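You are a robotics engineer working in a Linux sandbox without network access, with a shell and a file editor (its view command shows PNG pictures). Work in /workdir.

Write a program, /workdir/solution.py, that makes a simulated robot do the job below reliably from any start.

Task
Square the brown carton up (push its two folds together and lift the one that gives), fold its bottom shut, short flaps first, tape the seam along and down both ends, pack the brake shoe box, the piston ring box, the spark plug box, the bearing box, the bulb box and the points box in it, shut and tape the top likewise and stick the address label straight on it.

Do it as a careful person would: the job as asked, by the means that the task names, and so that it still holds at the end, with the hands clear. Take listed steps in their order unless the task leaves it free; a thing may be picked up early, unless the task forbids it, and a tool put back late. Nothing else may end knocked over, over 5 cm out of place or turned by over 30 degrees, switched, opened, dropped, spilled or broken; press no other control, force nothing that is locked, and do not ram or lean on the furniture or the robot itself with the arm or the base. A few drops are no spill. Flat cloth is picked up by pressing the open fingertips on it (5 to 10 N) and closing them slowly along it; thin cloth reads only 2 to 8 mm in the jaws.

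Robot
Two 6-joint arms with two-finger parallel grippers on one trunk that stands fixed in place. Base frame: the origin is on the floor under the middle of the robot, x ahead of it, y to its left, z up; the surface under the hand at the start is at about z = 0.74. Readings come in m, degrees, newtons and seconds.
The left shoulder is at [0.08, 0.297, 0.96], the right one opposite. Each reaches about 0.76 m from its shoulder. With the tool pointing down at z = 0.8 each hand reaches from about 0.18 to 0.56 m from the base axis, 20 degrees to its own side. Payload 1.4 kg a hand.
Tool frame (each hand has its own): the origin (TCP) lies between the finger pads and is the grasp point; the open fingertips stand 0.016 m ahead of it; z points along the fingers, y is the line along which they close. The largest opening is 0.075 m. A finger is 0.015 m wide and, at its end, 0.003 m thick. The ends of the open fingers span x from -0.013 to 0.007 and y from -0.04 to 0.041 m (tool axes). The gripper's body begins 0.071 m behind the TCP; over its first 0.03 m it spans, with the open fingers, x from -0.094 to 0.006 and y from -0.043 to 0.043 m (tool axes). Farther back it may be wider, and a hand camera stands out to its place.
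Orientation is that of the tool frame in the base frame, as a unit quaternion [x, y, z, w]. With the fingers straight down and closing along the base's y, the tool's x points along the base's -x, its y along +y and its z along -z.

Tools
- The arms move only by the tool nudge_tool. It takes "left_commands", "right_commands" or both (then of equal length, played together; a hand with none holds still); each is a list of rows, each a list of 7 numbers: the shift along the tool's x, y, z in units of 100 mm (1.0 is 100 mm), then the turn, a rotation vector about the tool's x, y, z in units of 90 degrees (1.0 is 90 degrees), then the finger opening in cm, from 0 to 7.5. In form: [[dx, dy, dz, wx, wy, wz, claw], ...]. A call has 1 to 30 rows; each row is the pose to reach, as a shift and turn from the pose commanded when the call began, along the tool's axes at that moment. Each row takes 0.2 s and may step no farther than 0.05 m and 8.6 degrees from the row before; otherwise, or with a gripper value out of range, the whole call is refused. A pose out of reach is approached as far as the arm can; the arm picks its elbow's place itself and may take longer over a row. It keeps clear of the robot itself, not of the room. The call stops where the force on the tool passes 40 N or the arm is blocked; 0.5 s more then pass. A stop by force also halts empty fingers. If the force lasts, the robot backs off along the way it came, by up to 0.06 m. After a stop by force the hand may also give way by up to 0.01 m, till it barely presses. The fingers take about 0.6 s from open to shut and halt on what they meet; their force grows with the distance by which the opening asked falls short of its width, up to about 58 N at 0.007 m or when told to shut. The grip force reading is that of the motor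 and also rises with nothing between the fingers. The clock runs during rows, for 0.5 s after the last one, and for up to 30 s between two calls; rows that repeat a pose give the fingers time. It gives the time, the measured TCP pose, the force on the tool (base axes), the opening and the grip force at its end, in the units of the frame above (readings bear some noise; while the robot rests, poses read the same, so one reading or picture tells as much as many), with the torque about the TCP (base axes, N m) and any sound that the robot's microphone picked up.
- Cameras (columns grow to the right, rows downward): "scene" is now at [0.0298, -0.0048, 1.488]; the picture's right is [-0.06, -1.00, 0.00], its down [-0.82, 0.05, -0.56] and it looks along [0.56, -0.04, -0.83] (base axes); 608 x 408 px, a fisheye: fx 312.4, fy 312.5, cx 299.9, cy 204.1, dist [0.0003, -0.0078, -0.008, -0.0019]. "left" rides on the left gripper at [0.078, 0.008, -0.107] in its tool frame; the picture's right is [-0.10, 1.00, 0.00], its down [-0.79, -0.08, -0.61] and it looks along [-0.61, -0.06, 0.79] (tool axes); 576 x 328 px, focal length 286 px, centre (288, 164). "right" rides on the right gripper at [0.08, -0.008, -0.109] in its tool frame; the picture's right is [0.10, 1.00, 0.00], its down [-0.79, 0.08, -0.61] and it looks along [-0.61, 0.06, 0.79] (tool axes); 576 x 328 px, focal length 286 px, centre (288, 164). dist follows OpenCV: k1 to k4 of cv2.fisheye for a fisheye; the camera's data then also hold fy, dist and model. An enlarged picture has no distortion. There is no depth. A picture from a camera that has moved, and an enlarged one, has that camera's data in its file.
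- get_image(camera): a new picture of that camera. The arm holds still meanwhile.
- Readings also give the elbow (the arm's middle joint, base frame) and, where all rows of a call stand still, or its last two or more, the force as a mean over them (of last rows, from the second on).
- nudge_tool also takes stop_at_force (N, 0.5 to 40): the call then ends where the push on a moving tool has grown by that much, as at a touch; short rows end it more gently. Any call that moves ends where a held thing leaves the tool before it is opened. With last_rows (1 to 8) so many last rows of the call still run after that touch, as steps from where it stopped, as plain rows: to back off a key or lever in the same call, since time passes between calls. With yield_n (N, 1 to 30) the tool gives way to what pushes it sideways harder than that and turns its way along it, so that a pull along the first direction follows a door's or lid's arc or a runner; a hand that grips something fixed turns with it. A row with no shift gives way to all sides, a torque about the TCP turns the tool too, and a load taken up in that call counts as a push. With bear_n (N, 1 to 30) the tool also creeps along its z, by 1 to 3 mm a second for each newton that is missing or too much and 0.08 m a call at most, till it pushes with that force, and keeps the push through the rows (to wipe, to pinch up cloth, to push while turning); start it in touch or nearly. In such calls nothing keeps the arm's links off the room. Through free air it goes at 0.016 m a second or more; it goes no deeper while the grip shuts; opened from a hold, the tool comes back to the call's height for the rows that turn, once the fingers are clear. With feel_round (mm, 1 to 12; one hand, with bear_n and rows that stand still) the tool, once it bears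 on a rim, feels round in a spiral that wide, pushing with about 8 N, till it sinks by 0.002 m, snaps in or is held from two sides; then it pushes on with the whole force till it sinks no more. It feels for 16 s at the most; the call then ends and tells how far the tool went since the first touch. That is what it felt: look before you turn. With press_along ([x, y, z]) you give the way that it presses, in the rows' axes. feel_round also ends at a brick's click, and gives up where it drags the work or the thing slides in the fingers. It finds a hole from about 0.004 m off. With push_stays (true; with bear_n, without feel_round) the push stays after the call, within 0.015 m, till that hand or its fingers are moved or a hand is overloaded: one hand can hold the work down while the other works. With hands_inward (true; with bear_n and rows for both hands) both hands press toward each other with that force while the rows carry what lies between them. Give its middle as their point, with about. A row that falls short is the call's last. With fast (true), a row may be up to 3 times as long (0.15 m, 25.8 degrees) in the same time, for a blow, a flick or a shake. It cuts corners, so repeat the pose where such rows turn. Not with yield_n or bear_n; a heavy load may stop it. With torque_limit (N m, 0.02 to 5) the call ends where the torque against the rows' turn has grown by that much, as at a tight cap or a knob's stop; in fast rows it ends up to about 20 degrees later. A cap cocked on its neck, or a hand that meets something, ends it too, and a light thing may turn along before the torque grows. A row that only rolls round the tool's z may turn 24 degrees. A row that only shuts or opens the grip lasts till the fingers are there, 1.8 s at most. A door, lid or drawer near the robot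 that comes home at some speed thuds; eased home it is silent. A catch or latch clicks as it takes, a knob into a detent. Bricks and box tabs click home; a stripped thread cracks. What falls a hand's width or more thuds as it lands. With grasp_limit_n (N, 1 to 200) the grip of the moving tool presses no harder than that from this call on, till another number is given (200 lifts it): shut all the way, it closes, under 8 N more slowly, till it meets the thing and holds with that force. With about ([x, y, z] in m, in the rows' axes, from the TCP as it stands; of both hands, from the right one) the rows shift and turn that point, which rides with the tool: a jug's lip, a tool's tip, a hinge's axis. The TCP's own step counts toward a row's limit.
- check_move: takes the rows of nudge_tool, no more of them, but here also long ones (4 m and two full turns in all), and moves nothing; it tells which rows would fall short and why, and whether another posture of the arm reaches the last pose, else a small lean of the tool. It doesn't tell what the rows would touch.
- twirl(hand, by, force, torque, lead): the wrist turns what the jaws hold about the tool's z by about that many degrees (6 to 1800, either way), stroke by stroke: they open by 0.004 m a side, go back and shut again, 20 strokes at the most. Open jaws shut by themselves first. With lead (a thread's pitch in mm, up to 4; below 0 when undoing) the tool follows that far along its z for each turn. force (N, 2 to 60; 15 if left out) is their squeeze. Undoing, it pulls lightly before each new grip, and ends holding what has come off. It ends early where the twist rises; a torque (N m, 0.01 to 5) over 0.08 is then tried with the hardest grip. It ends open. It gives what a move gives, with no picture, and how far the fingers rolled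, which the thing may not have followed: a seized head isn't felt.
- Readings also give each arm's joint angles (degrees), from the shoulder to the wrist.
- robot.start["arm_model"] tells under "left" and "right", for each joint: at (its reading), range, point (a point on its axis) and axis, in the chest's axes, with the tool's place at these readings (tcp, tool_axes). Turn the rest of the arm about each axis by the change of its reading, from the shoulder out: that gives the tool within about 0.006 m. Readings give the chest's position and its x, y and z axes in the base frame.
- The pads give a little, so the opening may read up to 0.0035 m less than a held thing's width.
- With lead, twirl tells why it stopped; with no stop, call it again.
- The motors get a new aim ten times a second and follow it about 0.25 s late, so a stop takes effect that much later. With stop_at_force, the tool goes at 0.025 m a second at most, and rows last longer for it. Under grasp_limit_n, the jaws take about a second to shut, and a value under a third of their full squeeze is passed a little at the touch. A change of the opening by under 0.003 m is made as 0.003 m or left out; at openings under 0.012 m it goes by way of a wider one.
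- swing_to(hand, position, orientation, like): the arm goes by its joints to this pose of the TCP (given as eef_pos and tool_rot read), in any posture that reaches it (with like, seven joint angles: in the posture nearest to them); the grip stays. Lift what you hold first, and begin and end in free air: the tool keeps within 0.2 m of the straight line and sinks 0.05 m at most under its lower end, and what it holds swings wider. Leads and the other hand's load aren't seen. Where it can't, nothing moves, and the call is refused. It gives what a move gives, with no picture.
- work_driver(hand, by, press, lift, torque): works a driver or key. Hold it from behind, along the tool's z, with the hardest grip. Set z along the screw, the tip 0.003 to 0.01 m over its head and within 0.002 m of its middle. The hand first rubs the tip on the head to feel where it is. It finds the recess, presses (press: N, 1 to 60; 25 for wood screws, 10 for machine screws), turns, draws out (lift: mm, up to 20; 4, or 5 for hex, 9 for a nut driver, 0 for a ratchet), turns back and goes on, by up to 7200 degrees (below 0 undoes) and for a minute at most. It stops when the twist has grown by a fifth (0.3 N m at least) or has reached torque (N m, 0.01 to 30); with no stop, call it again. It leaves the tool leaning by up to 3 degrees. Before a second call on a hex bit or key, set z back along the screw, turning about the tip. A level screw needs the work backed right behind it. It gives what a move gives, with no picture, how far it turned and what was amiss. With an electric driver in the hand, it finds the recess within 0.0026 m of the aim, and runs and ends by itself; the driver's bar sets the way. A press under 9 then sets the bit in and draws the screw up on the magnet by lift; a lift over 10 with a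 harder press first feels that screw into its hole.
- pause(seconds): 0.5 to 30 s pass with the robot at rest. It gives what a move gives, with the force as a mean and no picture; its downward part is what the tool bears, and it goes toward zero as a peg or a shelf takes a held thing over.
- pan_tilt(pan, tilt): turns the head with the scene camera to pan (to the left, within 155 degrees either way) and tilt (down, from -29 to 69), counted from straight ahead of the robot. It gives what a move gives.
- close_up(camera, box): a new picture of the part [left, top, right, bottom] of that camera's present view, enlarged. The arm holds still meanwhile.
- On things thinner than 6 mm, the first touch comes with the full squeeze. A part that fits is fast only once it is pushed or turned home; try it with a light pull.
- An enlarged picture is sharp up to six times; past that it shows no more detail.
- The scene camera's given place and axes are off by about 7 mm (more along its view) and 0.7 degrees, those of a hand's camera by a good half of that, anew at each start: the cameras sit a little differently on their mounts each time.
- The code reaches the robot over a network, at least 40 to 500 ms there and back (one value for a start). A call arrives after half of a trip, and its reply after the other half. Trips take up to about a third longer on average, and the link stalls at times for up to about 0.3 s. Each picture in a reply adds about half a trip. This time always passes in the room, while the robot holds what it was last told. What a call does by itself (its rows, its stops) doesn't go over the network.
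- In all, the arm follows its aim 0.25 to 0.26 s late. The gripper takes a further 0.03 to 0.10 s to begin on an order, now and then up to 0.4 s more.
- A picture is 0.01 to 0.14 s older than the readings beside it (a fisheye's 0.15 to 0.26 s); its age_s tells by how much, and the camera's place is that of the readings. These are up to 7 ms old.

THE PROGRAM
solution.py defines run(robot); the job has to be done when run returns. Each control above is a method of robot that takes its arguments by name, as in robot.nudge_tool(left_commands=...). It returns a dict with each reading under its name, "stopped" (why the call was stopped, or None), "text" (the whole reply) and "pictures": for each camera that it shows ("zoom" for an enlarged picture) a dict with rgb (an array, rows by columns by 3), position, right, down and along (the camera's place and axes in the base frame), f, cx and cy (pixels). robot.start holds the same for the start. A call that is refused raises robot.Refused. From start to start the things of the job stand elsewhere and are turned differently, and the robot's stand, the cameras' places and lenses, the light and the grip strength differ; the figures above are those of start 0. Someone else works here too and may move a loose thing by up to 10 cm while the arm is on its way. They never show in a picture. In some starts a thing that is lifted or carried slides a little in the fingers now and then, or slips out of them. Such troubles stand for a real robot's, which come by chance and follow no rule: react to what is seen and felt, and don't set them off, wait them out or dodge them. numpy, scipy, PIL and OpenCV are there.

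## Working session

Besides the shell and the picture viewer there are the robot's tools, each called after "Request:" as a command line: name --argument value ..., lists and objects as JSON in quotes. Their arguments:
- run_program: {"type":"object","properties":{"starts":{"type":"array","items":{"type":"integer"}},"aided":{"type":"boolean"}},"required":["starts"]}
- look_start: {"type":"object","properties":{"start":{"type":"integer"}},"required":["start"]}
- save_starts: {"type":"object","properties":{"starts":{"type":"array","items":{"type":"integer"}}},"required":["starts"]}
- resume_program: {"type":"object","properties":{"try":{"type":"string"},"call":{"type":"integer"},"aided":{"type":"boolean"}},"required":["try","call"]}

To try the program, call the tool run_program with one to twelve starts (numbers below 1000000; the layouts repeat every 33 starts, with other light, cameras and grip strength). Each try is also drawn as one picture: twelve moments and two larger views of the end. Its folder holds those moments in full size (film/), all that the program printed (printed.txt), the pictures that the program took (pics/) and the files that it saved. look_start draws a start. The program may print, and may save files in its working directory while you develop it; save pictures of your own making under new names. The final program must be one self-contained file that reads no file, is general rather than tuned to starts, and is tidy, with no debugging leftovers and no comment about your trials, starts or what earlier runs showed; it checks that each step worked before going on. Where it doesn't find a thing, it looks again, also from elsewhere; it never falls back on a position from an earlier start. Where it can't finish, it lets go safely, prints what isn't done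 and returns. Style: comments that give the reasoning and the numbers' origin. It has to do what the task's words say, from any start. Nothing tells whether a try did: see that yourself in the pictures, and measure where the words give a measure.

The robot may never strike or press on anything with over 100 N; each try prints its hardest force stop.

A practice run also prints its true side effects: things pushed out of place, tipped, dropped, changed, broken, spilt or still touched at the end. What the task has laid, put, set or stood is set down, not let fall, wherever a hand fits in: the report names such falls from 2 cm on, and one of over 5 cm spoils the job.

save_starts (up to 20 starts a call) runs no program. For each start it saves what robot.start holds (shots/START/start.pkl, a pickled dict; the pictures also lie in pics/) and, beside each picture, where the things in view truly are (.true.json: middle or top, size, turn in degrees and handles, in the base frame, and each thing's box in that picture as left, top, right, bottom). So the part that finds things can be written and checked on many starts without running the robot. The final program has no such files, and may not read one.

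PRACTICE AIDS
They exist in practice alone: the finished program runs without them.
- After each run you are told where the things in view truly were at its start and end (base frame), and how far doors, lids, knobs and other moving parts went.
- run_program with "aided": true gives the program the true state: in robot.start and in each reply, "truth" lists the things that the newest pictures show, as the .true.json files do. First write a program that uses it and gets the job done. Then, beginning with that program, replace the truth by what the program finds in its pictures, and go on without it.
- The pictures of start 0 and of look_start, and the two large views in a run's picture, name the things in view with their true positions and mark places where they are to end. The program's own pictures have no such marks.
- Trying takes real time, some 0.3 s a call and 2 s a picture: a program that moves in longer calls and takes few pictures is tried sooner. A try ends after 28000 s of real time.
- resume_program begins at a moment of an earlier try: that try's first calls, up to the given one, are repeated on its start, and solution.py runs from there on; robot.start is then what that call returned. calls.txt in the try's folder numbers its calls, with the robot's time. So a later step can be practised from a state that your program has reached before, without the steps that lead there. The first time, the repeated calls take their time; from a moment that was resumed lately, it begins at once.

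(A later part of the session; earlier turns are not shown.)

```bash
cd /workdir; cat src/a_base.py src/d_things.py; cat dev/mk.py; cat dev/l
```

```text
"""Set up a flat carton, tape its bottom, pack six boxes, tape its top and label it.

The head camera finds every thing by fitting a model of it to an enlarged picture. Every step is
looked at afterwards and done again if it did not take. The arms are soft, so a force is applied
by aiming past the contact by what the joints give under that force.
Units: metres, degrees, newtons. Positions are in the base frame unless a comment says otherwise.
"""
from contextlib import suppress
from dataclasses import dataclass, field, replace
from functools import lru_cache
from itertools import product

import cv2
import numpy as np
from scipy.ndimage import binary_closing, binary_fill_holes
from scipy.optimize import least_squares
from scipy.spatial.distance import cdist
from scipy.spatial.transform import Rotation

# --------------------------------------------------------------------------------------- geometry

X, Y, Z = np.eye(3)
FLAT = np.array([1.0, 1.0, 0.0])  # multiplying by this drops the height
DOWN = np.diag([-1.0, 1.0, -1.0])  # tool pointing down, jaws closing along y, camera at the back
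TABLE = 0.74


class Trouble(Exception):
    """A step went wrong in a way that calls for a new look and another attempt."""


def vec(*parts):
    return np.array(parts, float)


def norm(v):
    return np.linalg.norm(v, axis=-1)


def unit(v):
    return v / np.linalg.norm(v, axis=-1, keepdims=True)


def lerp(a, b, t):
    return np.asarray(a, float) * (1 - t) + np.asarray(b, float) * t


def cos(deg):
    return np.cos(np.radians(deg))


def sin(deg):
    return np.sin(np.radians(deg))


def heading(deg):
    return vec(cos(deg), sin(deg), 0)


def bearing(v):
    return np.degrees(np.arctan2(v[..., 1], v[..., 0]))


def wrap(deg, period=360):
    return (deg + period / 2) % period - period / 2


def rot(axis, deg):
    """Rotation matrix about an axis; an array of angles gives a stack of them."""
    x, y, z = unit(axis)
    k = np.array([[0, -z, y], [z, 0, -x], [-y, x, 0]])
    a = np.radians(np.asarray(deg, float))[..., None, None]
    return np.eye(3) + np.sin(a) * k + (1 - np.cos(a)) * (k @ k)


def turn_between(a, b):
    """Rotation vector in degrees, in the axes of a, that turns a into b."""
    return Rotation.from_matrix(a.T @ b).as_rotvec(degrees=True)


def turned(rotvec):
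    return Rotation.from_rotvec(rotvec, degrees=True).as_matrix()


def frame(z, y):
    """Axes with the given z, and y as near to the given one as it can be."""
    z = unit(z)
    x = unit(np.cross(y, z))
    return np.column_stack([x, np.cross(z, x), z])


def tilted(towards, tilt, roll):
    """Tool axes: tilted from straight down towards a bearing, then rolled about the fingers."""
    return rot(Z, towards) @ rot(Y, -tilt) @ DOWN @ rot(Z, roll)


@dataclass
class Block:
    """A cuboid. Spheres, here and below, are arrays whose last axis is x, y, z, radius."""

    centre: np.ndarray
    axes: np.ndarray
    half: np.ndarray

    def gap(self, spheres):
        d = np.abs((spheres[..., :3] - self.centre) @ self.axes) - self.half
        return norm(np.maximum(d, 0)) + np.minimum(d.max(-1), 0) - spheres[..., 3]

    def corners(self):
        return self.centre + grid(*[(-1, 1)] * 3).T * self.half @ self.axes.T

    def blocks(self):
        return [self]

    def parts(self):
        return [self.corners()]

    def points(self, counts=(5, 3, 2)):
        """A lattice of points that fills it, as spheres without a radius."""
        lattice = grid(*(np.linspace(-1, 1, n) for n in counts)).T
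        return np.c_[self.centre + lattice * self.half @ self.axes.T, np.zeros(len(lattice))]


def placed(spheres, origin, axes):
    """Spheres given in a frame, in the frame around it."""
    return np.c_[origin + spheres[:, :3] @ axes.T, spheres[:, 3]]


def grid(*values):
    """All combinations of the given values: one array for each argument."""
    return np.array(list(product(*values)), float).T


# ----------------------------------------------------------------------------------------- things

# The carton, measured between its fold lines: half its length, half its width, its walls' height
# and its flaps' length. Its own x runs across it and its y along the seam.
LONG, SHORT, WALL, FLAP = 0.1115, 0.0765, 0.101, 0.075
CARD = 0.004  # thickness: by so much the short flaps are hinged below the long ones
FOLD = 2 * SHORT - CARD  # from crease to crease of a short wall
SIDES = np.array([X, Y, -X, -Y])  # far, left, near, right while the carton's yaw is 0
FAR_SIDE, LEFT_SIDE, NEAR_SIDE, RIGHT_SIDE = range(4)

BOXES = {  # colour; length, width and height
    "brake shoe box": ("blue", vec(0.11, 0.052, 0.036)),
    "bulb box": ("grey", vec(0.07, 0.04, 0.038)),
    "spark plug box": ("yellow", vec(0.09, 0.026, 0.026)),
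    "points box": ("orange", vec(0.055, 0.038, 0.024)),
    "bearing box": ("green", vec(0.054, 0.054, 0.022)),
    "piston ring box": ("red", vec(0.056, 0.056, 0.018)),
}
GUN, LABEL = "tape gun", "label"
LABEL_HALF, LABEL_HEIGHT = vec(0.057, 0.038, 0), 0.815  # its x points from the free end inwards


@dataclass
class Tube:
    """The carton lying on a long wall. At a rise of 0 degrees it is flat, at 90 it is square."""

    centre: np.ndarray  # of the wall that it lies on, at z = 0
    yaw: float
    rise: float
    taped: bool = False  # its far end is shut
    scales = (0.006, 0.006, 4, 8)

    @property
    def axes(self):
        return rot(Z, self.yaw)

    def at(self, across, along, z):
        return self.centre + self.axes @ vec(across, along, z)

    def numbers(self):
        return np.r_[self.centre[:2], self.yaw, self.rise]

    def having(self, p):
        return replace(self, centre=vec(p[0], p[1], 0), yaw=p[2], rise=np.clip(p[3], 0, 150))

    def parts(self):
        layers = ((0, TABLE), (-FOLD * cos(self.rise), TABLE + 2 * CARD + FOLD * sin(self.rise)))
        ends = (-WALL / 2 - FLAP, WALL / 2 + (CARD if self.taped else FLAP))
        return [self.centre + vec(*((x, y + shift, z) for x in ends for y in (-LONG, LONG)
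                                    for shift, z in layers)) @ self.axes.T]

    def blocks(self):
        local = self.parts()[0] @ self.axes
        return [Block(self.axes @ local.mean(0), self.axes, np.ptp(local, axis=0) / 2)]


@dataclass
class Carton:
    """The carton standing: inverted, on the edges of its top flaps, or upright on its bottom."""

    centre: np.ndarray  # at z = 0
    yaw: float
    inverted: bool
    flaps: np.ndarray = field(default_factory=lambda: np.zeros(4))  # by side: 0 open, 90 shut
    skew: float = 0.0  # degrees out of square
    taped: bool = False  # its upper end is shut for good
    scales = (0.006, 0.006, 4, 3, 20, 20, 20, 20)

    @property
    def axes(self):
        return rot(Z, self.yaw)

    @property
    def top(self):
        """The height of the long flaps' hinges."""
        return TABLE + WALL + (FLAP + 0.001 if self.inverted else 0.002)

    def at(self, across, along, above):
        return self.centre + self.axes @ vec(across, along, self.top + above)

    def numbers(self):
        return np.r_[self.centre[:2], self.yaw, self.skew, self.flaps]

    def having(self, p):
        return replace(self, centre=vec(p[0], p[1], 0), yaw=p[2], skew=p[3],
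                       flaps=self.flaps if self.taped else np.clip(p[4:], -60, 90))

    def flap(self, side, angle):
        """The middle of a flap's hinge, and as axes its outer normal, hinge and way to its edge."""
        out = self.axes @ SIDES[side]
        along = np.cross(Z, out)
        hinge = self.at(*SIDES[side, :2] * (SHORT, LONG), -CARD * (side % 2))
        return hinge, rot(along, -angle) @ np.column_stack([out, along, Z])

    def blocks(self):
        height = (self.top - TABLE) / 2
        blocks = [Block(self.at(0, 0, -height), self.axes, vec(SHORT, LONG, height))]
        for side, angle in enumerate(self.flaps):
            hinge, axes = self.flap(side, angle)
            half = vec(CARD / 4, (SHORT if side % 2 else LONG) - 0.002, FLAP / 2)
            blocks.append(Block(hinge + axes[:, 2] * FLAP / 2, axes, half))
        return blocks

    def parts(self):
        shear = np.outer(self.axes[:, 0], self.axes[:, 1]) * sin(self.skew)
        corners = [block.corners() for block in self.blocks()]
        return [points + (points - self.centre) @ shear for points in corners]


@dataclass
class Gun:
    """The tape gun. Its x runs from the handle to the roller and its z along the roll's axle."""

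    origin: np.ndarray
    axes: np.ndarray
    HEIGHT = TABLE + 0.029  # of the origin while it lies on its side
    WEIGHT, CENTRE = 4.3, vec(0.04, 0, 0)  # from the joint torques while it is held
    ROLL, ROLL_RADIUS = vec(0.036, 0.01, 0), 0.055
    ROLLER, ROLLER_RADIUS = vec(0.1415, -0.05, 0), 0.012
    HANDLE = 0.025  # its width
    GRIP = vec(-0.05, -0.016, 0)  # on the handle, as near the roll as the fingers can go
    SPHERES = vec(*[(x, -0.016, 0, 0.016) for x in np.linspace(-0.14, -0.04, 6)],
                  *[(*(vec(0.036, 0.01, 0) + 0.029 * heading(a)), 0.028) for a in range(0, 360, 45)],
                  *[(0.1415, -0.05, z, 0.012) for z in (-0.016, 0, 0.016)],
                  *[(0.11, -0.025, z, 0.017) for z in (-0.011, 0.011)])

    @property
    def centre(self):
        return self.at(self.CENTRE)

    def at(self, point):
        return self.origin + self.axes @ point

    def blocks(self):
        return [Block(self.at(centre), self.axes, vec(*half)) for centre, half in (
            ((-0.0875, -0.016, 0), (0.066, 0.0125, 0.012)), (self.ROLL, (0.05, 0.05, 0.027)),
            ((0.12, -0.035, 0), (0.033, 0.028, 0.027)))]

    def parts(self):
        """What shows red or orange: the handle and the roll."""
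        rim = self.ROLL + self.ROLL_RADIUS * rot(Z, np.arange(0, 360, 15))[:, :, 0]
        roll = np.vstack([rim + 0.025 * Z, rim - 0.025 * Z])
        return [self.blocks()[0].corners(), self.origin + roll @ self.axes.T]

    def band(self):
        """The tape, 0.048 wide, on its way from the roll round the roller."""
        rim = self.ROLLER + self.ROLLER_RADIUS * rot(Z, np.arange(0, 360, 45))[:, :, 0]
        edge = np.vstack([rim, self.ROLL + self.ROLL_RADIUS * X])
        return self.origin + np.vstack([edge + 0.024 * Z, edge - 0.024 * Z]) @ self.axes.T

    def points(self):
        return placed(self.SPHERES, self.origin, self.axes)


def lying(point, yaw, half):
    """A block that lies on the table."""
    return Block(vec(point[0], point[1], TABLE + half[2]), rot(Z, yaw), half)


def yaw_of(thing):
    return bearing(thing.axes[:, 0])


def shifted(before, now, distance=0.012, angle=6, period=180):
    """Whether a thing has left its place by more than two sightings of it differ."""
    return (norm((now.centre - before.centre)[:2]) > distance
            or abs(wrap(yaw_of(now) - yaw_of(before), period)) > angle)


def wall_at(y):
    return Block(vec(0.5, y - 0.2, 1), np.eye(3), vec(1, 0.2, 1))


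def feeder_of(label):
    """The feeder under the label: 0.12 square, with the label's near end overhanging by 0.024."""
    return lying(label.centre + 0.026 * label.axes[:, 0], yaw_of(label), vec(0.059, 0.06, 0.0375))


"""mk.py [last|+n] [run:first ...]: build solution.py with the wrapper; 'final' builds it plain"""
import os,sys,glob,pickle,zlib,base64
src=''.join(open(f).read() for f in sorted(glob.glob('/workdir/src/[a-w]_*.py'))); a=sys.argv[1:]
if a[:1]!=['final']:
    last=a[0] if a else '99'; sts={}
    for x in a[1:]:
        run,first=x.split(':'); first=int(first); d=sorted(glob.glob(f'/workdir/runs/{run}*'))[0]
        ck=pickle.load(open(f'{d}/ck{first:02d}.pkl','rb'))
        t=[float(l.split()[1]) for l in open(d+'/log.txt') if f'===== {first} ' in l][0]
        sts[t]=(first,first+int(last) if last[0]=='+' else int(last),base64.b64encode(zlib.compress(pickle.dumps(ck))).decode()); print(os.path.basename(d),'resume at call',ck[0])
    if os.environ.get('X'): src+=open(os.environ['X']).read()
    src+=f'\nTRACE={os.environ.get("TRACE","").split()}\nFIRST,LAST,TRIES,STATES=0,{int(last)},{os.environ.get("TR",0)},{sts!r}\n'+open('/workdir/dev/wrap.py').read()
open('/workdir/solution.py','w').write(src); compile(src,'s','exec')
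#!/bin/bash
# l RUN [FROMCALL [TOCALL]]: compact log
d=$(ls -d /workdir/runs/$1*|head -1); awk -v a=${2:-0} -v b=${3:-99999} '$1>=a && $1<=b' $d/log.txt | sed 's/(the readings are from.*//; s/ rw=.*//; s/ [flrb]bf=[0-9]*//g; s/ o0\.[0-9]//g; s/  */ /g; s/\[ /[/g; s/ \]/]/g' | if [ -z "$T" ]; then sed 's/| T.*//'; else cat; fi | cut -c1-${W:-170}
```

```bash
cd /workdir; cat src/b_arm.py src/f_bench.py; cat src/k_run.py
```

```text
# ------------------------------------------------------------------------------------------- arms

# Joint ranges and link lengths are those of robot.start["arm_model"], less 2 degrees at each stop.
# The elbow (third joint) is straight at 13.8 degrees; bent to 24, it costs only 2 mm of reach.
JOINT_LOW = vec(-146, -86, 24, -86, 4, -116)
JOINT_HIGH = vec(171, 116, 173, 86, 176, 116)
UPPER_ARM, FOREARM, FOREARM_KINK, WRIST_LINK = 0.264, 0.25224, 13.761, 0.074
TIP_AHEAD = 0.016  # the fingertips stand this far ahead of the TCP
TIP_TO_WRIST = vec(-0.044, 0, -0.1823)  # in tool axes
STIFFNESS = vec(80, 80, 80, 10, 10, 10)  # N m per radian: how the joints give under a steady push
WIDE = 0.075  # largest opening
TOOL_DOWN = vec(0, 25, 105, 50, 90, 0)  # a posture in the middle of the work
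STAND = Block(np.zeros(3), np.eye(3), vec(0.182, 0.45, 0.862))  # check_move keeps the hands out


def slack(q):
    """Degrees left to the nearest joint stop; negative if a posture can't be taken."""
    return np.minimum(q - JOINT_LOW, JOINT_HIGH - q).min(-1)


@lru_cache
def hand_spheres(opening, camera_side):
    """The gripper in tool axes about the fingertips: wedge fingers, body, wrist, camera stalk."""
    spheres = []
    for z, back, thick in ((0, -0.006, 0.003), (-0.012, -0.015, 0.004), (-0.024, -0.025, 0.006),
                           (-0.036, -0.035, 0.01), (-0.049, -0.048, 0.014), (-0.061, -0.07, 0.019),
                           (-0.072, -0.094, 0.023)):
        spheres += [(x, side * (opening / 2 + thick), z, 0)
                    for x in np.linspace(back, 0.006, 3) for side in (-1, 1)]
    for x, side in product((-0.094, -0.044, 0.006), (-1, 0, 1)):
        spheres += [(x, side * max(0.043, opening / 2 + 0.026), -0.082, 0),
                    (x, side * 0.043, -0.111, 0)]
    spheres += [(-0.044, 0, z, 0.03) for z in (-0.096, -0.126, -0.151)]
    spheres += [(0.086, 0.008 * camera_side, -0.138, 0.0135),
                (0.05, 0, -0.14, 0.007), (0.02, 0, -0.14, 0.007)]
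    return np.array(spheres)


@dataclass
class Goal:
    """Where the fingertips are wanted, the opening (None keeps it), and the force to exert."""

    tip: np.ndarray
    axes: np.ndarray
    jaws: float = None
    push: np.ndarray = field(default_factory=lambda: np.zeros(3))

    def moved(self, by, **changes):
        return replace(self, tip=self.tip + by, **changes)


@dataclass
class Load:
    """What a hand holds, in tool axes about the fingertips."""

    name: str
    thing: object
    source: object = None  # the thing as it lay before, in the base frame
    width: float = 0.0  # between the jaws
    weight: float = 0.0
    contact: np.ndarray = field(default_factory=lambda: np.zeros(3))  # where a push acts


class Arm:
    """Kinematics and state of one arm. Poses are those of the point between the fingertips."""

    def __init__(self, name):
        self.name = name
        self.side = 1 if name == "left" else -1
        self.base = vec(0.06, 0.3 * self.side, 0.96)
        self.flange = np.array([[1, 0, 0], [0, 0, -self.side], [0, self.side, 0]], float)
        self.trim = np.zeros(3)  # added to every aim, against friction and sag
        self.offsets, self.shift = np.zeros(6), np.zeros(3)  # true minus read: joints, base
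        self.load = None
        self.tip = self.axes = self.joints = self.opening = None  # readings
        self.aim = self.sent = None  # the goal last asked for, and the pose sent for it

    def calibrate(self, offsets, shift):
        """Take joint offsets into account. The readings are nearly right with the tool pointing
        down, so the base is shifted to make up for the offsets there, and then by shift more."""
        self.offsets, self.shift = offsets, np.zeros(3)
        self.shift = shift + self.chain(TOOL_DOWN, raw=True)[0] - self.chain(TOOL_DOWN)[0]

    def read(self, reply):
        axes = Rotation.from_quat(reply[self.name + "_tool_rot"]).as_matrix()
        tip = reply[self.name + "_eef_pos"] + axes[:, 2] * TIP_AHEAD
        self.joints = self.inverse(tip + self.shift, axes) + self.offsets
        self.tip, self.axes = self.chain(self.joints)[:2]
        self.opening = reply[self.name + "_opening"]

    def resync(self):
        """After a stop of either arm the robot takes the measured pose for the commanded one."""
        jaws = self.aim.jaws if self.aim else self.opening
        self.aim = Goal(self.tip, self.axes, jaws)
        self.sent = Goal(*self.chain(self.joints, raw=True)[:2], jaws)
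        self.trim = np.zeros(3)

    def with_jaws(self, goal):
        return replace(goal, jaws=self.aim.jaws) if goal.jaws is None else goal

    def chain(self, q, raw=False):
        """For joint readings (one set or a stack): tip, tool axes, joint points and joint axes.
        With raw, as the robot itself reckons them."""
        base = self.base if raw else self.base + self.shift
        q = np.moveaxis(q if raw else q + self.offsets, -1, 0)
        swivel = rot(Z, -self.side * q[0])
        up, across = swivel[..., 2], swivel[..., 1]
        upper, fore, link = (swivel @ rot(Y, a) for a in
                             (q[1], q[1] + q[2] - FOREARM_KINK, q[1] + q[2] + q[3]))
        shoulder = base + 0.02 * swivel[..., 0]
        elbow = shoulder + UPPER_ARM * upper[..., 2]
        cuff = elbow + FOREARM * fore[..., 2]
        wrist = cuff + WRIST_LINK * link[..., 2]
        axes = link @ rot(X, -self.side * q[4]) @ self.flange @ rot(Z, -self.side * q[5])
        points = [base + 0 * wrist, shoulder, elbow, cuff, wrist, wrist]
        hinges = [-self.side * up, across, across, across, -self.side * link[..., 0],
                  -self.side * axes[..., 2]]
        return wrist - axes @ TIP_TO_WRIST, axes, np.stack(points, -2), np.stack(hinges, -2)

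    def inverse(self, tip, axes):
        """Joint readings for a pose or a stack. Out of reach, the elbow comes out below its range."""
        reach = tip + axes @ TIP_TO_WRIST - self.base - self.shift
        swivel = bearing(reach)
        local = rot(Z, -swivel) @ axes
        pitch = np.degrees(np.arctan2(local[..., 0, 2], local[..., 2, 2]))
        out = norm(reach[..., :2]) - 0.02 - WRIST_LINK * sin(pitch)
        up = reach[..., 2] - WRIST_LINK * cos(pitch)
        bend = (out**2 + up**2 - UPPER_ARM**2 - FOREARM**2) / (2 * UPPER_ARM * FOREARM)
        elbow = np.degrees(np.arccos(np.clip(bend, -1, 1)))
        lift = np.degrees(np.arctan2(out, up)
                          - np.arctan2(FOREARM * sin(elbow), UPPER_ARM + FOREARM * cos(elbow)))
        elbow = elbow + FOREARM_KINK - 170 * np.maximum(0, bend - 1)
        wrist = np.degrees(np.arccos(np.clip(-self.side * local[..., 1, 2], -1, 1)))
        roll = bearing((rot(Y, -pitch) @ local)[..., 0, :])
        return np.stack([-self.side * swivel, lift, elbow, wrap(pitch - lift - elbow), wrist,
                         self.side * roll], -1) - self.offsets

    def solve(self, tip, axes):
        """Joint angles within range. If need be the tool leans, so that the tip stays on target."""
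        q = self.inverse(tip, axes)
        start = np.clip(q, JOINT_LOW, JOINT_HIGH)
        if np.array_equal(q, start):
            return q

        def miss(joints):
            there, held, _, _ = self.chain(joints)
            return np.r_[(there - tip) * 1e4, turn_between(axes, held)]  # 1 mm counts as 10 degrees

        return least_squares(miss, start, bounds=(JOINT_LOW - 1e-6, JOINT_HIGH + 1e-6), xtol=1e-4).x

    def command(self, goal):
        """The pose to send, so that the soft joints end up at the goal and exert its push."""
        q = self.solve(goal.tip + self.trim, goal.axes)
        tip, axes, points, hinges = self.chain(q)
        forces = [(tip, goal.push)]
        if self.load:
            forces = [(tip + axes @ self.load.contact, goal.push),
                      (tip + axes @ self.load.thing.centre, Z * self.load.weight)]
        torque = sum((hinges * np.cross(at - points, force)).sum(1) for at, force in forces)
        q = np.clip(q + np.degrees(torque / STIFFNESS), JOINT_LOW, JOINT_HIGH)
        return Goal(*self.chain(q, raw=True)[:2], goal.jaws)

    def spheres(self, q, opening=None):
        """The hand, its load and then, as the last 13, the links, for one or more postures."""
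        tip, axes, points, hinges = self.chain(q)
        hand = hand_spheres(self.aim.jaws if opening is None else opening, self.side)
        if self.load:
            hand = np.vstack([hand, self.load.thing.points()])
        _, shoulder, elbow, cuff, wrist, _ = np.moveaxis(points, -2, 0)
        links = [wrist, wrist + hinges[..., 4, :] * self.side * 0.05, cuff]
        links += [lerp(a, b, t) for a, b in ((cuff, elbow), (elbow, shoulder))
                  for t in (0.2, 0.4, 0.6, 0.8, 1)]
        centres = np.concatenate([tip[..., None, :] + hand[:, :3] @ np.swapaxes(axes, -1, -2),
                                  np.stack(links, -2)], -2)
        radii = np.r_[hand[:, 3], 0.035, 0.035, [0.046] * 6, [0.05] * 5]
        return np.concatenate([centres, centres[..., :1] * 0 + radii[:, None]], -1)

    def contact(self, pose=None):
        """The working point (the fingertips, or that of a held tool) in a pose or as read."""
        pose = pose or self
        return pose.tip + pose.axes @ self.load.contact if self.load else pose.tip

    def holding(self, place):
        """The goal that brings what is held to a place."""
        axes = place.axes @ self.load.thing.axes.T
        return Goal(place.centre - axes @ self.load.thing.centre, axes, 0)

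    def holds(self):
        """The pads give, so the opening reads up to 3.5 mm less than the width."""
        return -0.007 < self.opening - self.load.width < 0.004

    def correct(self, along=np.eye(3), gain=0.7):
        """Trim away the present position error along those directions in which nothing touches."""
        error = self.contact(self.aim) - self.contact()
        for direction in along:
            self.trim = self.trim + gain * direction * np.clip(error @ direction, -0.012, 0.012)
        self.trim = np.clip(self.trim, -0.02, 0.02)
        return max(abs(error @ direction) for direction in along)


class Rig:
    """Both arms: straight moves in contact, and planned moves through free air."""

    def __init__(self, robot):
        self.robot = robot
        self.left, self.right = self.arms = Arm("left"), Arm("right")
        self.heard = []
        self.adrift = False
        self.random = np.random.default_rng(0)
        self.read(robot.start)
        for arm in self.arms:
            arm.resync()

    def read(self, reply):
        if "left_eef_pos" in reply:
            for arm in self.arms:
                arm.read(reply)
        for line in reply["text"].splitlines():
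            if line.startswith("heard:"):
                self.heard += line[6:].replace(",", " ").split()
        return reply

    def pause(self, seconds):
        self.read(self.robot.pause(seconds=seconds))

    def anchor(self, arm):
        """Rows are relative, and a stop leaves their origin some mm in doubt. This move is not."""
        pose = arm.sent
        self.read(self.robot.swing_to(
            hand=arm.name, position=(pose.tip - TIP_AHEAD * pose.axes[:, 2]).tolist(),
            orientation=Rotation.from_matrix(pose.axes).as_quat().tolist()))

    def send(self, poses, **options):
        """Play lists of poses {arm: [Goal]} together, split into the rows and calls allowed."""
        rows = {arm: [arm.sent] for arm in poses}
        for k in range(len(next(iter(poses.values())))):
            legs = {arm: (rows[arm][-1], poses[arm][k]) for arm in poses}
            count = max(steps(*leg, 0.035, 7.5) for leg in legs.values())
            for arm, leg in legs.items():
                rows[arm] += [blend(*leg, (i + 1) / count) for i in range(count)]
        for first in range(1, len(next(iter(rows.values()))), 30):
            commands = {arm.name + "_commands": [row(arm.sent, p) for p in path[first:first + 30]]
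                        for arm, path in rows.items()}
            reply = self.read(self.robot.nudge_tool(**commands, **options))
            for arm, path in rows.items():
                arm.sent = path[first:first + 30][-1]
            if reply["stopped"] or "out of reach" in reply["text"]:
                for arm in self.arms:
                    arm.resync()
                self.adrift = True
                raise Trouble(reply["stopped"] or "a pose was out of reach")

    def move(self, paths, step=0.02, turn=6, hold=0, **options):
        """Straight lines through {arm: goal or list of goals}; step and turn are per 0.2 s row."""
        paths = {arm: path if isinstance(path, list) else [path] for arm, path in paths.items()}
        poses = {arm: [] for arm in paths}
        for goals in zip(*paths.values()):
            goals = [arm.with_jaws(goal) for arm, goal in zip(paths, goals)]
            count = max(steps(arm.aim, goal, step, turn) for arm, goal in zip(paths, goals))
            for arm, goal in zip(paths, goals):
                poses[arm] += [arm.command(blend(arm.aim, goal, (i + 1) / count))
                               for i in range(count)]
                arm.aim = goal
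        self.send({arm: path + path[-1:] * hold for arm, path in poses.items()}, **options)

    def settle(self, *arms, within=0.0015):
        """Trim the arms onto their aims; they have to be in free air."""
        for _ in range(4):
            if max(arm.correct() for arm in arms) < within:
                break
            self.move({arm: arm.aim for arm in arms}, hold=1)

    def grip(self, arm, opening, force=200):
        self.move({arm: replace(arm.aim, jaws=opening)}, hold=4, grasp_limit_n=force)

    def other(self, arm):
        return self.right if arm is self.left else self.left

    def clearance(self, arm, q, things, opening=None):
        return self.gaps(arm, q, things, opening).min(0)

    def gaps(self, arm, q, things, opening):
        """The arm's distances to the table, each of the things, its stand and the other arm."""
        body = arm.spheres(q, opening)
        hand = body[..., :-13, :]
        gaps = [body[..., 2] - body[..., 3] - TABLE] + [thing.gap(body) for thing in things]
        gaps.append(STAND.gap(hand[..., :len(hand_spheres(0, arm.side)), :]))
        gaps.append(norm(hand[..., :2]) - hand[..., 3] - 0.09)  # the head's mast
        gaps.append(norm(hand[..., :2] - arm.base[:2]) - hand[..., 3] - 0.075)  # own shoulder
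        gaps.append(apart(body, self.other(arm).spheres(self.other(arm).joints)[::2]))
        return np.array([gap.min(-1) for gap in gaps])

    def route(self, arm, start, end, things, opening):
        """Postures from start to end that keep 2 cm off everything, or less near the two ends."""
        ends = np.array([start, end])
        tips, gaps = arm.chain(ends)[0], self.gaps(arm, ends, things, opening)

        def free(a, b):
            q = np.linspace(a, b, int(abs(b - a).max() / 2.5) + 2)
< truncated lines 300-350 >
...np.zeros(3)
        self.send({arm: [arm.command(Goal(*arm.chain(q)[:2], arm.aim.jaws)) for q in way]
                   for arm, way in ways.items()})


def apart(spheres, others):
    """Distances between two arms, less 0.012 for the parts that the spheres leave out."""
    distances = cdist(spheres[..., :3].reshape(-1, 3), others[:, :3]) - others[:, 3]
    return distances.min(1).reshape(spheres.shape[:-1]) - spheres[..., 3] - 0.012


def steps(a, b, step, turn):
    """How many rows it takes from one goal to the next; a force builds up by 3 N a row."""
    return int(max(norm(b.tip - a.tip) / step, norm(turn_between(a.axes, b.axes)) / turn,
                   norm(b.push - a.push) / 3) - 1e-6) + 1


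def blend(a, b, t):
    return Goal(lerp(a.tip, b.tip, t), a.axes @ turned(turn_between(a.axes, b.axes) * t), b.jaws,
                lerp(a.push, b.push, t))


def row(origin, pose):
    """A pose as a row of nudge_tool: the TCP's shift in 0.1 m, the turn in 90 degrees, cm."""
    shift = pose.tip - origin.tip - (pose.axes[:, 2] - origin.axes[:, 2]) * TIP_AHEAD
    return [*(shift @ origin.axes * 10).tolist(),
            *(turn_between(origin.axes, pose.axes) / 90).tolist(),
            float(np.clip(pose.jaws, 0, WIDE) * 100)]


# ------------------------------------------------------------------------------------------ bench

# High and to the sides, where the arms hide nothing on the table.
REST = {"left": vec(-15, 0, 80, 45, 90, 0), "right": vec(0, 0, 80, 45, 90, 0)}
# Whatever lies about on the table unnoticed stays below this layer.
CLUTTER = Block(vec(0.6, 0, TABLE), np.eye(3), vec(0.42, 1, 0.035))


class Bench:
    """The robot at the table, and what it knows of the things on it."""

    def __init__(self, robot):
        self.rig = Rig(robot)
        self.left, self.right = self.arms = self.rig.arms
        self.eyes = Eyes(self.rig)
        self.fixtures = [wall_at(-0.385)]  # until the wall is seen: just beyond the right shoulder
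        self.items = {}  # the gun and the boxes by name, while they lie on the table
        self.carton = self.label = self.feeder = None
        self.spot = self.gun_home = None

    def loose(self, *without):
        return [thing for thing in (self.carton, self.feeder, *self.items.values())
                if thing and not any(thing is other for other in without)]

    def things(self, *without):
        return self.fixtures + [block for thing in self.loose(*without) for block in thing.blocks()]

    def boxes(self):
        return [name for name in BOXES if name in self.items]

    def go(self, goals):
        self.rig.travel(goals, self.things() + [CLUTTER])

    def rest(self, *arms):
        self.go({arm: Goal(*arm.chain(REST[arm.name])[:2]) for arm in arms or self.arms})

    def ease(self, arm, tips, axes, things, opening):
        """How easy poses are to take: 1 with 8 degrees left in each joint and 6 mm of room."""
        q = arm.inverse(tips, axes)
        ease = slack(q) / 8
        if (ok := ease > 0).any():
            ease[ok] = np.minimum(ease[ok], self.rig.clearance(arm, q[ok], things, opening) / 0.006)
        return ease

    def ease_from_above(self, arm, tips, axes, things, opening):
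        return np.minimum(*(self.ease(arm, tips + up * Z, axes, things, opening) for up in (0, 0.06)))

    def see_carton(self, *guesses):
        others = [part for thing in self.items.values() for part in thing.parts()]
        self.carton = self.eyes.seek("the carton", self.eyes.carton, guesses or [self.carton], others)
        return self.carton

    def glance(self, name):
        """The gun or a box near where it was, or None."""
        thing = self.items.get(name)
        if name == GUN:
            return self.eyes.gun(thing.origin)
        return thing and self.eyes.box(name, thing, self.loose(thing))

    def see(self, name):
        def find():
            others = self.loose(self.items.get(name))
            return self.glance(name) or name != GUN and self.eyes.boxes([name], others).get(name)

        self.items[name] = self.eyes.seek("the " + name, find)
        return self.items[name]

    def approach(self, goals):
        """Bring the hands next to the carton, and make sure that it is still there."""
        before = self.carton
        self.go(goals)
        self.rig.settle(*goals)
        if shifted(before, self.see_carton()):
            raise Trouble("the carton has moved")
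        self.carton = before  # the view without the arms in it was the better one

    def descend(self, arm, name, goal):
        """Bring a hand down to the gun or a box, having made sure that it is still there."""
        rig, before = self.rig, self.items[name]
        period = 360 if name == GUN else 90
        self.go({arm: goal.moved(0.07 * Z)})
        seen = self.glance(name)
        if not seen or shifted(before, seen, 0.009, 10, period):  # or else the hand hides it
            self.rest(arm)
            if shifted(before, self.see(name), 0.004, 5, period):
                raise Trouble(f"the {name} has moved")
            self.go({arm: goal.moved(0.07 * Z)})
        # If the hand does not get down, a finger stands on the thing; so it tries to either side.
        for aside in (0, 0.007, -0.007, 0.013, -0.013):
            there = goal.moved(aside * goal.axes[:, 1])
            rig.move({arm: there.moved(0.04 * Z)}, step=0.015)
            rig.settle(arm)
            for _ in range(3):
                rig.move({arm: there}, step=0.008, hold=1)
                if arm.correct() < 0.002:
                    break
            if arm.tip[2] < there.tip[2] + 0.006:
                return
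            arm.trim = np.zeros(3)
            rig.move({arm: there.moved(0.04 * Z)}, step=0.015)
        raise Trouble(f"the hand does not get down to the {name}")

    def lift(self, arm, load, force):
        """Shut the jaws on a thing and lift it."""
        jaws = arm.aim.jaws
        self.rig.grip(arm, 0, force)
        arm.load = load
        if not arm.holds():
            self.let_go(arm, jaws)
            raise Trouble(f"the {load.name} is not in the hand")
        del self.items[load.name]
        self.rig.move({arm: arm.aim.moved(0.075 * Z)}, step=0.012)
        self.check_hold(arm)

    def lost(self, arm):
        """Whether the gun or box has left the hand. The search for it starts where it lay."""
        if arm.load and arm.load.source and not arm.holds():
            self.items[arm.load.name], arm.load = arm.load.source, None
            return True
        return False

    def check_hold(self, arm):
        name = arm.load.name
        if self.lost(arm):
            raise Trouble(f"the {name} has slipped out of the hand")

    def let_go(self, arm, opening):
        self.rig.grip(arm, opening)
        arm.load = None

    def put_down(self, arm, place):
        rig, load, goal = self.rig, arm.load, arm.holding(place)
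        self.go({arm: goal.moved(0.07 * Z)})
        self.check_hold(arm)
        rig.move({arm: goal.moved(0.025 * Z)}, step=0.015)
        rig.settle(arm)
        rig.move({arm: goal.moved(0.002 * Z)}, step=0.006, hold=1)
        arm.load = replace(load, weight=0)  # the hand sinks until the table bears the thing
        rig.move({arm: goal.moved(-0.002 * Z)}, hold=1)
        self.let_go(arm, min(WIDE, load.width + 0.026))
        self.items[load.name] = place
        rig.move({arm: arm.aim.moved(0.08 * Z)})

    def back_off(self):
        """Stop pushing, draw the hands away, put back what they hold, and go to rest."""
        for arm in self.arms:
            arm.trim = np.zeros(3)
        self.rig.move({arm: Goal(arm.tip, arm.axes) for arm in self.arms}, hold=2)
        for arm in self.arms:
            self.lost(arm)
            if not arm.load and arm.opening > arm.aim.jaws + 0.002:  # it has hold of the carton
                self.let_go(arm, arm.opening + 0.025)
        for arm, _ in product(self.arms, range(6)):
            if self.rig.clearance(arm, arm.joints, self.things()) < 0.015:
                away = 0.02 * (Z - arm.axes[:, 2])
                self.rig.move({arm: arm.aim.moved(away)}, step=0.01)
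        for arm in sorted(self.arms, key=lambda arm: bool(arm.load)):
            if arm.load and arm.load.source:
                self.put_down(arm, arm.load.source)
            self.rest(arm)
            if self.rig.adrift:
                self.rig.anchor(arm)
        self.rig.adrift = False

    def attempt(self, action, *args, tries=4):
        """Do action(bench, *args); after trouble, back off and begin it anew."""
        troubled = False
        for left in reversed(range(tries)):
            try:
                if troubled:
                    self.back_off()
                return action(self, *args)
            except (Trouble, self.rig.robot.Refused) as trouble:
                if not left:
                    raise Trouble(trouble) from trouble
                print(f"{trouble}; trying again")
                troubled = True


def survey(bench):
    """Find everything. Where to look first follows from the table's near edge and its right end."""
    eyes = bench.eyes
    eyes.seek("the carton", eyes.balance)
    eyes.seek("the instruction card", eyes.room)
    corner = vec(eyes.edge, eyes.wall, 0)
    bench.see_carton(bench.carton or Tube(corner + vec(0.15, 0.58, 0), 0, 0))
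    bench.label = eyes.seek("the label", eyes.label, corner + vec(0.33, 0.1, 0), LABEL_HEIGHT, 0.5)
    bench.feeder = feeder_of(bench.label)
    bench.items = eyes.boxes(BOXES, [bench.carton])
    bench.items[GUN] = eyes.seek("the tape gun", eyes.gun, corner + vec(0.22, 0.22, Gun.HEIGHT))
    for name in BOXES.keys() - bench.items.keys():
        bench.see(name)
    bench.fixtures = [wall_at(eyes.wall), eyes.card, *eyes.clutter(bench.loose())]
    # Both arms work best at x = 0.41 straight ahead; the carton has to stay on the table as it
    # is turned there, and clear of the gun.
    bench.spot = vec(np.clip(0.41, eyes.edge + 0.105, eyes.edge + 0.19),
                     max(0.03, beside_gun(bench) + 0.16), 0)


def beside_gun(bench):
    return max(block.corners()[:, 1].max() for block in bench.items[GUN].blocks())


def touch_table(bench, arm, axes):
    """Set the shut fingertips on a free part of the table; False if there is none in reach."""
    tips = grid(np.arange(bench.eyes.edge + 0.03, 0.66, 0.02), np.arange(-0.42, 0.43, 0.02),
                [TABLE + 0.04]).T
    # Judged 4 cm higher, things and all, so that the table itself does not count. Until now the
    # hand's place is in doubt by 1.5 cm.
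    things = [Block(thing.centre + 0.04 * Z, thing.axes, thing.half + 0.008) for thing in bench.things()]
    ease = np.minimum(bench.ease(arm, tips, axes, things, 0) / 4,
                      slack(arm.inverse(tips - 0.06 * Z, axes)) / 15)
    best = np.argmax(np.minimum(ease, 1) - 0.5 * norm(tips[:, :2] - (0.42, 0.1 * arm.side)))
    if ease[best] < 0.7:
        return False
    bench.go({arm: Goal(tips[best] + 0.02 * Z, axes, 0)})
    # Aimed 18 mm below the table, the fingers touch it for certain, with about 3 N.
    bench.rig.move({arm: Goal(tips[best] - 0.02 * Z, axes)}, step=0.012)
    bench.rig.move({arm: Goal(tips[best] - 0.058 * Z, axes)}, step=0.005, hold=2)
    return True


def calibrate(bench):
    """Bring the head camera and both arms into agreement with each other and with the table.

    Each hand shows its fingertips to the camera in several postures, and touches the table in
    some. Least squares then gives the camera's mounting error and each arm's joint offsets.
    """
    rig, eyes = bench.rig, bench.eyes
    sights, touches = [], []

    def show(arm):
        if seen := eyes.fingertip(arm):
            sights.append((arm, arm.joints, *seen))

    for arm in bench.arms:
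        side = arm.side
        for towards, tilt, roll in ((-20, 10, 0), (-90, 48, -60), (-10, 36, 0)):
            if touch_table(bench, arm, tilted(towards * side, tilt, roll * side)):
                touches.append((arm, arm.joints))
                show(arm)
                rig.move({arm: arm.aim.moved(0.08 * Z)})
        for along, height, tilt, roll in ((0.1, 0.84, 50, -130), (-0.04, 0.86, 55, -40),
                                          (0.06, 0.98, 55, -100)):
            # On the line from the camera to the carton, the fingers stand out against it.
            behind = bench.carton.at(-0.03, along * side - 0.075, TABLE)
            tip = lerp(behind, eyes.head["position"],
                       (height - TABLE) / (eyes.head["position"][2] - TABLE))
            bench.go({arm: Goal(tip, tilted(-80 * side, tilt, roll * side), 0)})
            show(arm)
        bench.rest(arm)

    def misfit(x):
        """In standard deviations: 1 mm for a measurement, and for the unknowns what the robot's
        description leads one to expect. Only the first wrist joint is off by whole degrees."""
        eyes.mount = x[:6] * vec(0.005, 0.005, 0.007, 0.45, 0.45, 0.45)
        for arm, p in zip(bench.arms, x[6:].reshape(2, 8)):
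            arm.calibrate(np.r_[p[:5] * vec(0.4, 0.4, 0.4, 3, 1), 0], p[5:] * 0.002)
        errors = []
        for arm, q, view, pixel in sights:
            view.remount(eyes.mount)
            tip = arm.chain(q)[0]
            errors += list((view.project(tip) - pixel) / view.scale(tip))
        for arm, q in touches:
            tip, axes, _, _ = arm.chain(q)
            errors.append(tip[2] + (FINGERS @ axes[2]).min() - TABLE)
        return np.r_[np.array(errors) / 0.001, x]

    if min(sum(sight[0] is arm for sight in sights) for arm in bench.arms) < 3:
        raise Trouble("the fingertips were not seen often enough")
    misfit(least_squares(misfit, np.zeros(22), loss="soft_l1", f_scale=2).x)


def get_ready(bench):
    bench.rest()
    survey(bench)
    calibrate(bench)
    survey(bench)


# -------------------------------------------------------------------------------------------- job

STEPS = (
    ("looking over the table", get_ready),
    ("making room", make_room),
    ("squaring the carton", square),
    ("standing it on its top", stand_on_top),
    ("folding the short bottom flaps", fold_short_flaps),
    ("folding the long bottom flaps", fold_long_flaps),
    ("taping the bottom", tape),
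    ("laying the carton down", lay_down),
    ("standing it upright", stand_upright),
    ("packing the boxes", pack),
    ("folding the short top flaps", fold_short_flaps),
    ("folding the long top flaps", fold_long_flaps),
    ("taping the top", tape),
    ("sticking on the label", stick_label),
    ("putting the tape gun back", return_gun),
)


def run(robot):
    bench = Bench(robot)
    for number, (_, step) in enumerate(STEPS):
        try:
            bench.attempt(step)
        except Trouble as trouble:
            print(f"Stopped: {trouble}. Not done:", ", ".join(what for what, _ in STEPS[number:]))
            with suppress(Trouble, robot.Refused):
                bench.back_off()
            return
    print("Done.")
```

```bash
cd /workdir/dev; TR=1 python mk.py +1 099_start40:4 099_start50:4 099_start45:4 099_start37:4 099_start35:4; grep -n "=====\|PRINT\|heard" ../runs/099_start37/log.txt | cut -c1-200 | head -40
```

```text
099_start40 resume at call 183
099_start50 resume at call 220
099_start45 resume at call 257
099_start37 resume at call 313
099_start35 resume at call 203
1:  0    0.0 ===== 0 looking over the table real 0
43: 65   88.5 ===== 1 making room real 113
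70:113  139.8 PRINT the spark plug box is not to be seen; trying again
79:144  155.6 PRINT the spark plug box is not to be seen; trying again
112:175  201.6 ===== 2 squaring the carton real 267
199:264  391.1 PRINT stopped in row 19 (left hand): the force on the tool passed its limit at 40 N (the readings are from after the stop); the commanded pose is now the measured one; trying again
203:268  399.6    !  heard: thud
204:271  405.5 ===== 2 squaring the carton real 463
223:293  466.7 ===== 3 standing it on its top real 527
243:313  506.1 ===== 4 folding the short bottom flaps real 567
255:323  523.0 PRINT stopped in row 15 (right hand): the held thing left the tool; the commanded pose is now the measured one; trying again
257:328  535.0 ===== 4 folding the short bottom flaps real 597
262:340  551.0 PRINT the carton is not to be seen; trying again
264:343  554.7 ===== 4 folding the short bottom flaps real 638
269:355  571.6 PRINT the carton is not to be seen; trying again
271:358  575.3 ===== 4 folding the short bottom flaps real 680
276:370  591.8 PRINT Stopped: the carton is not to be seen. Not done: folding the short bottom flaps, folding the long bottom flaps, taping the bottom, laying the carton down, standing it upright, pac
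```

Request:
resume_program --try "099_start40" --call 183 --aided true

```text
start 40: the program ran to its end; ended at 350 s after 16 calls; force stops 0; side effects: none; picture: runs/100_start40/film.png
truly, at the start (base frame, m): brown carton middle [0.491, -0.001, 0.742], turned -92.0 degrees; brake shoe box middle [0.67, 0.36, 0.758], turned 144.0 degrees; brown carton inside top [0.446, 0.0, 0.818], turned -92.0 degrees; piston ring box middle [0.435, 0.284, 0.749], turned 30.0 degrees; spark plug box middle [0.415, 0.168, 0.753], turned -40.0 degrees; bearing box middle [0.543, 0.404, 0.751], turned 94.0 degrees; bulb box middle [0.456, 0.389, 0.759], turned -78.0 degrees; points box middle [0.672, 0.2, 0.752], turned -51.0 degrees; address label middle [0.652, -0.493, 0.815], turned -95.0 degrees; brown carton left bottom flap middle [0.407, 0.037, 0.748], turned to 0.0 degrees (shut 90.0, open 0.0); brown carton back bottom flap middle [0.398, -0.148, 0.751], turned to 0.0 degrees (shut 90.0, open 0.0); brown carton front bottom flap middle [0.402, 0.002, 0.742], turned to 0.0 degrees (shut 90.0, open 0.0); brown carton left wall middle [0.492, 0.034, 0.748], turned to 2.0 degrees (shut 90.0, open 0.0); brown carton back wall middle [0.486, -0.151, 0.751], turned to 178.0 degrees (shut 90.0, open 0.0); brown carton left top flap middle [0.576, 0.032, 0.748], turned to 0.0 degrees (shut 90.0, open 0.0); brown carton front top flap middle [0.579, -0.003, 0.742], turned to 0.0 degrees (shut 90.0, open 0.0)
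truly, at the end (base frame, m): brown carton middle [0.372, 0.022, 0.866], turned -82.0 degrees; brake shoe box middle [0.67, 0.36, 0.758], turned 144.0 degrees; brown carton inside top [0.448, 0.033, 0.911], turned -82.0 degrees; piston ring box middle [0.4, 0.361, 0.749], turned 15.0 degrees; spark plug box middle [0.401, 0.467, 0.753], turned 29.0 degrees; bearing box middle [0.543, 0.404, 0.751], turned 94.0 degrees; bulb box middle [0.456, 0.389, 0.759], turned -78.0 degrees; points box middle [0.415, 0.286, 0.752], turned 180.0 degrees; address label middle [0.652, -0.493, 0.815], turned -95.0 degrees; brown carton right bottom flap middle [0.461, -0.043, 0.906], turned to 100.2 degrees (shut 90.0, open 0.0); brown carton right wall middle [0.465, -0.081, 0.866], turned to 87.4 degrees (shut 90.0, open 0.0); brown carton left wall middle [0.433, 0.141, 0.866], turned to 87.4 degrees (shut 90.0, open 0.0); brown carton left bottom flap middle [0.437, 0.103, 0.907], turned to 99.8 degrees (shut 90.0, open 0.0); brown carton front bottom flap middle [0.372, 0.022, 0.955], turned to -1.2 degrees (shut 90.0, open 0.0); brown carton back bottom flap middle [0.526, 0.038, 0.955], turned to -1.5 degrees (shut 90.0, open 0.0); red tape gun middle [0.586, -0.334, 0.769], turned 10.0 degrees
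truly, parts that move: brown carton left bottom flap turns from 90 (shut) to 0 (open) degrees: 0 at the start, 0 to 156.1 on the way, 99.8 at the end; brown carton back bottom flap turns from 90 (shut) to 0 (open) degrees: 0 at the start, -1.9 to 1.4 on the way, -1.5 at the end; brown carton front bottom flap turns from 90 (shut) to 0 (open) degrees: 0 at the start, -1.5 to 0.5 on the way, -1.2 at the end; brown carton left wall turns from 90 (shut) to 0 (open) degrees: 2 at the start, 2 to 135 on the way, 87.4 at the end; brown carton back wall turns from 90 (shut) to 0 (open) degrees: 178 at the start, 45 to 178 on the way, 92.6 at the end; brown carton left top flap turns from 90 (shut) to 0 (open) degrees: 0 at the start, 0 to 0 on the way, 0 at the end; brown carton front top flap turns from 90 (shut) to 0 (open) degrees: 0 at the start, 0 to 1.3 on the way, 1.3 at the end; brown carton back top flap turns from 90 (shut) to 0 (open) degrees: 0 at the start, 0 to 0 on the way, 0 at the end
calls 199 t 349.7 real 257
```

Request:
resume_program --try "099_start50" --call 220 --aided true

```text
start 50: the program ran to its end; ended at 431 s after 16 calls; force stops 0; side effects: none; picture: runs/101_start50/film.png
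truly, at the start (base frame, m): brown carton middle [0.528, 0.105, 0.742], turned -90.0 degrees; brake shoe box middle [0.647, 0.413, 0.758], turned 80.0 degrees; brown carton inside top [0.483, 0.105, 0.818], turned -90.0 degrees; piston ring box middle [0.58, 0.277, 0.749], turned -112.0 degrees; spark plug box middle [0.748, 0.395, 0.753], turned 109.0 degrees; bearing box middle [0.477, 0.321, 0.751], turned 9.0 degrees; bulb box middle [0.397, 0.301, 0.759], turned -64.0 degrees; points box middle [0.398, 0.459, 0.752], turned -26.0 degrees; address label middle [0.643, -0.375, 0.815], turned -90.0 degrees; brown carton back bottom flap middle [0.439, -0.045, 0.751], turned to 0.0 degrees (shut 90.0, open 0.0); brown carton right bottom flap middle [0.443, -0.08, 0.744], turned to -0.0 degrees (shut 90.0, open 0.0); brown carton front bottom flap middle [0.439, 0.105, 0.742], turned to 0.0 degrees (shut 90.0, open 0.0); brown carton left bottom flap middle [0.443, 0.14, 0.748], turned to 0.0 degrees (shut 90.0, open 0.0); brown carton back wall middle [0.528, -0.045, 0.751], turned to 178.0 degrees (shut 90.0, open 0.0); brown carton left wall middle [0.528, 0.14, 0.748], turned to 2.0 degrees (shut 90.0, open 0.0); brown carton back top flap middle [0.617, -0.045, 0.751], turned to 0.0 degrees (shut 90.0, open 0.0)
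truly, at the end (base frame, m): brown carton middle [0.372, 0.028, 0.866], turned -82.0 degrees; brake shoe box middle [0.647, 0.413, 0.758], turned 80.0 degrees; brown carton inside top [0.448, 0.039, 0.911], turned -82.0 degrees; piston ring box middle [0.466, 0.51, 0.749], turned -61.0 degrees; spark plug box middle [0.748, 0.395, 0.753], turned 109.0 degrees; bearing box middle [0.405, 0.377, 0.751], turned -91.0 degrees; bulb box middle [0.496, 0.437, 0.759], turned 13.0 degrees; points box middle [0.398, 0.459, 0.752], turned -26.0 degrees; address label middle [0.643, -0.375, 0.815], turned -90.0 degrees; brown carton right bottom flap middle [0.461, -0.037, 0.908], turned to 97.9 degrees (shut 90.0, open 0.0); brown carton right wall middle [0.464, -0.075, 0.866], turned to 87.4 degrees (shut 90.0, open 0.0); brown carton left bottom flap middle [0.437, 0.109, 0.908], turned to 97.4 degrees (shut 90.0, open 0.0); brown carton left wall middle [0.433, 0.147, 0.866], turned to 87.4 degrees (shut 90.0, open 0.0); brown carton front bottom flap middle [0.371, 0.028, 0.955], turned to -1.2 degrees (shut 90.0, open 0.0); brown carton back bottom flap middle [0.526, 0.043, 0.955], turned to -0.8 degrees (shut 90.0, open 0.0); red tape gun middle [0.562, -0.248, 0.769], turned 5.0 degrees
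truly, parts that move: brown carton back bottom flap turns from 90 (shut) to 0 (open) degrees: 0 at the start, -1.9 to 0.6 on the way, -0.8 at the end; brown carton right bottom flap turns from 90 (shut) to 0 (open) degrees: -0 at the start, -0 to 155.2 on the way, 97.9 at the end; brown carton front bottom flap turns from 90 (shut) to 0 (open) degrees: 0 at the start, -1.7 to 0.3 on the way, -1.2 at the end; brown carton left bottom flap turns from 90 (shut) to 0 (open) degrees: 0 at the start, 0 to 151.8 on the way, 97.4 at the end; brown carton back wall turns from 90 (shut) to 0 (open) degrees: 178 at the start, 45 to 178 on the way, 92.6 at the end; brown carton left wall turns from 90 (shut) to 0 (open) degrees: 2 at the start, 2 to 135 on the way, 87.4 at the end; brown carton back top flap turns from 90 (shut) to 0 (open) degrees: 0 at the start, 0 to 0.1 on the way, 0.1 at the end; brown carton left top flap turns from 90 (shut) to 0 (open) degrees: 0 at the start, 0 to 0.1 on the way, 0 at the end
calls 236 t 430.4 real 328
```

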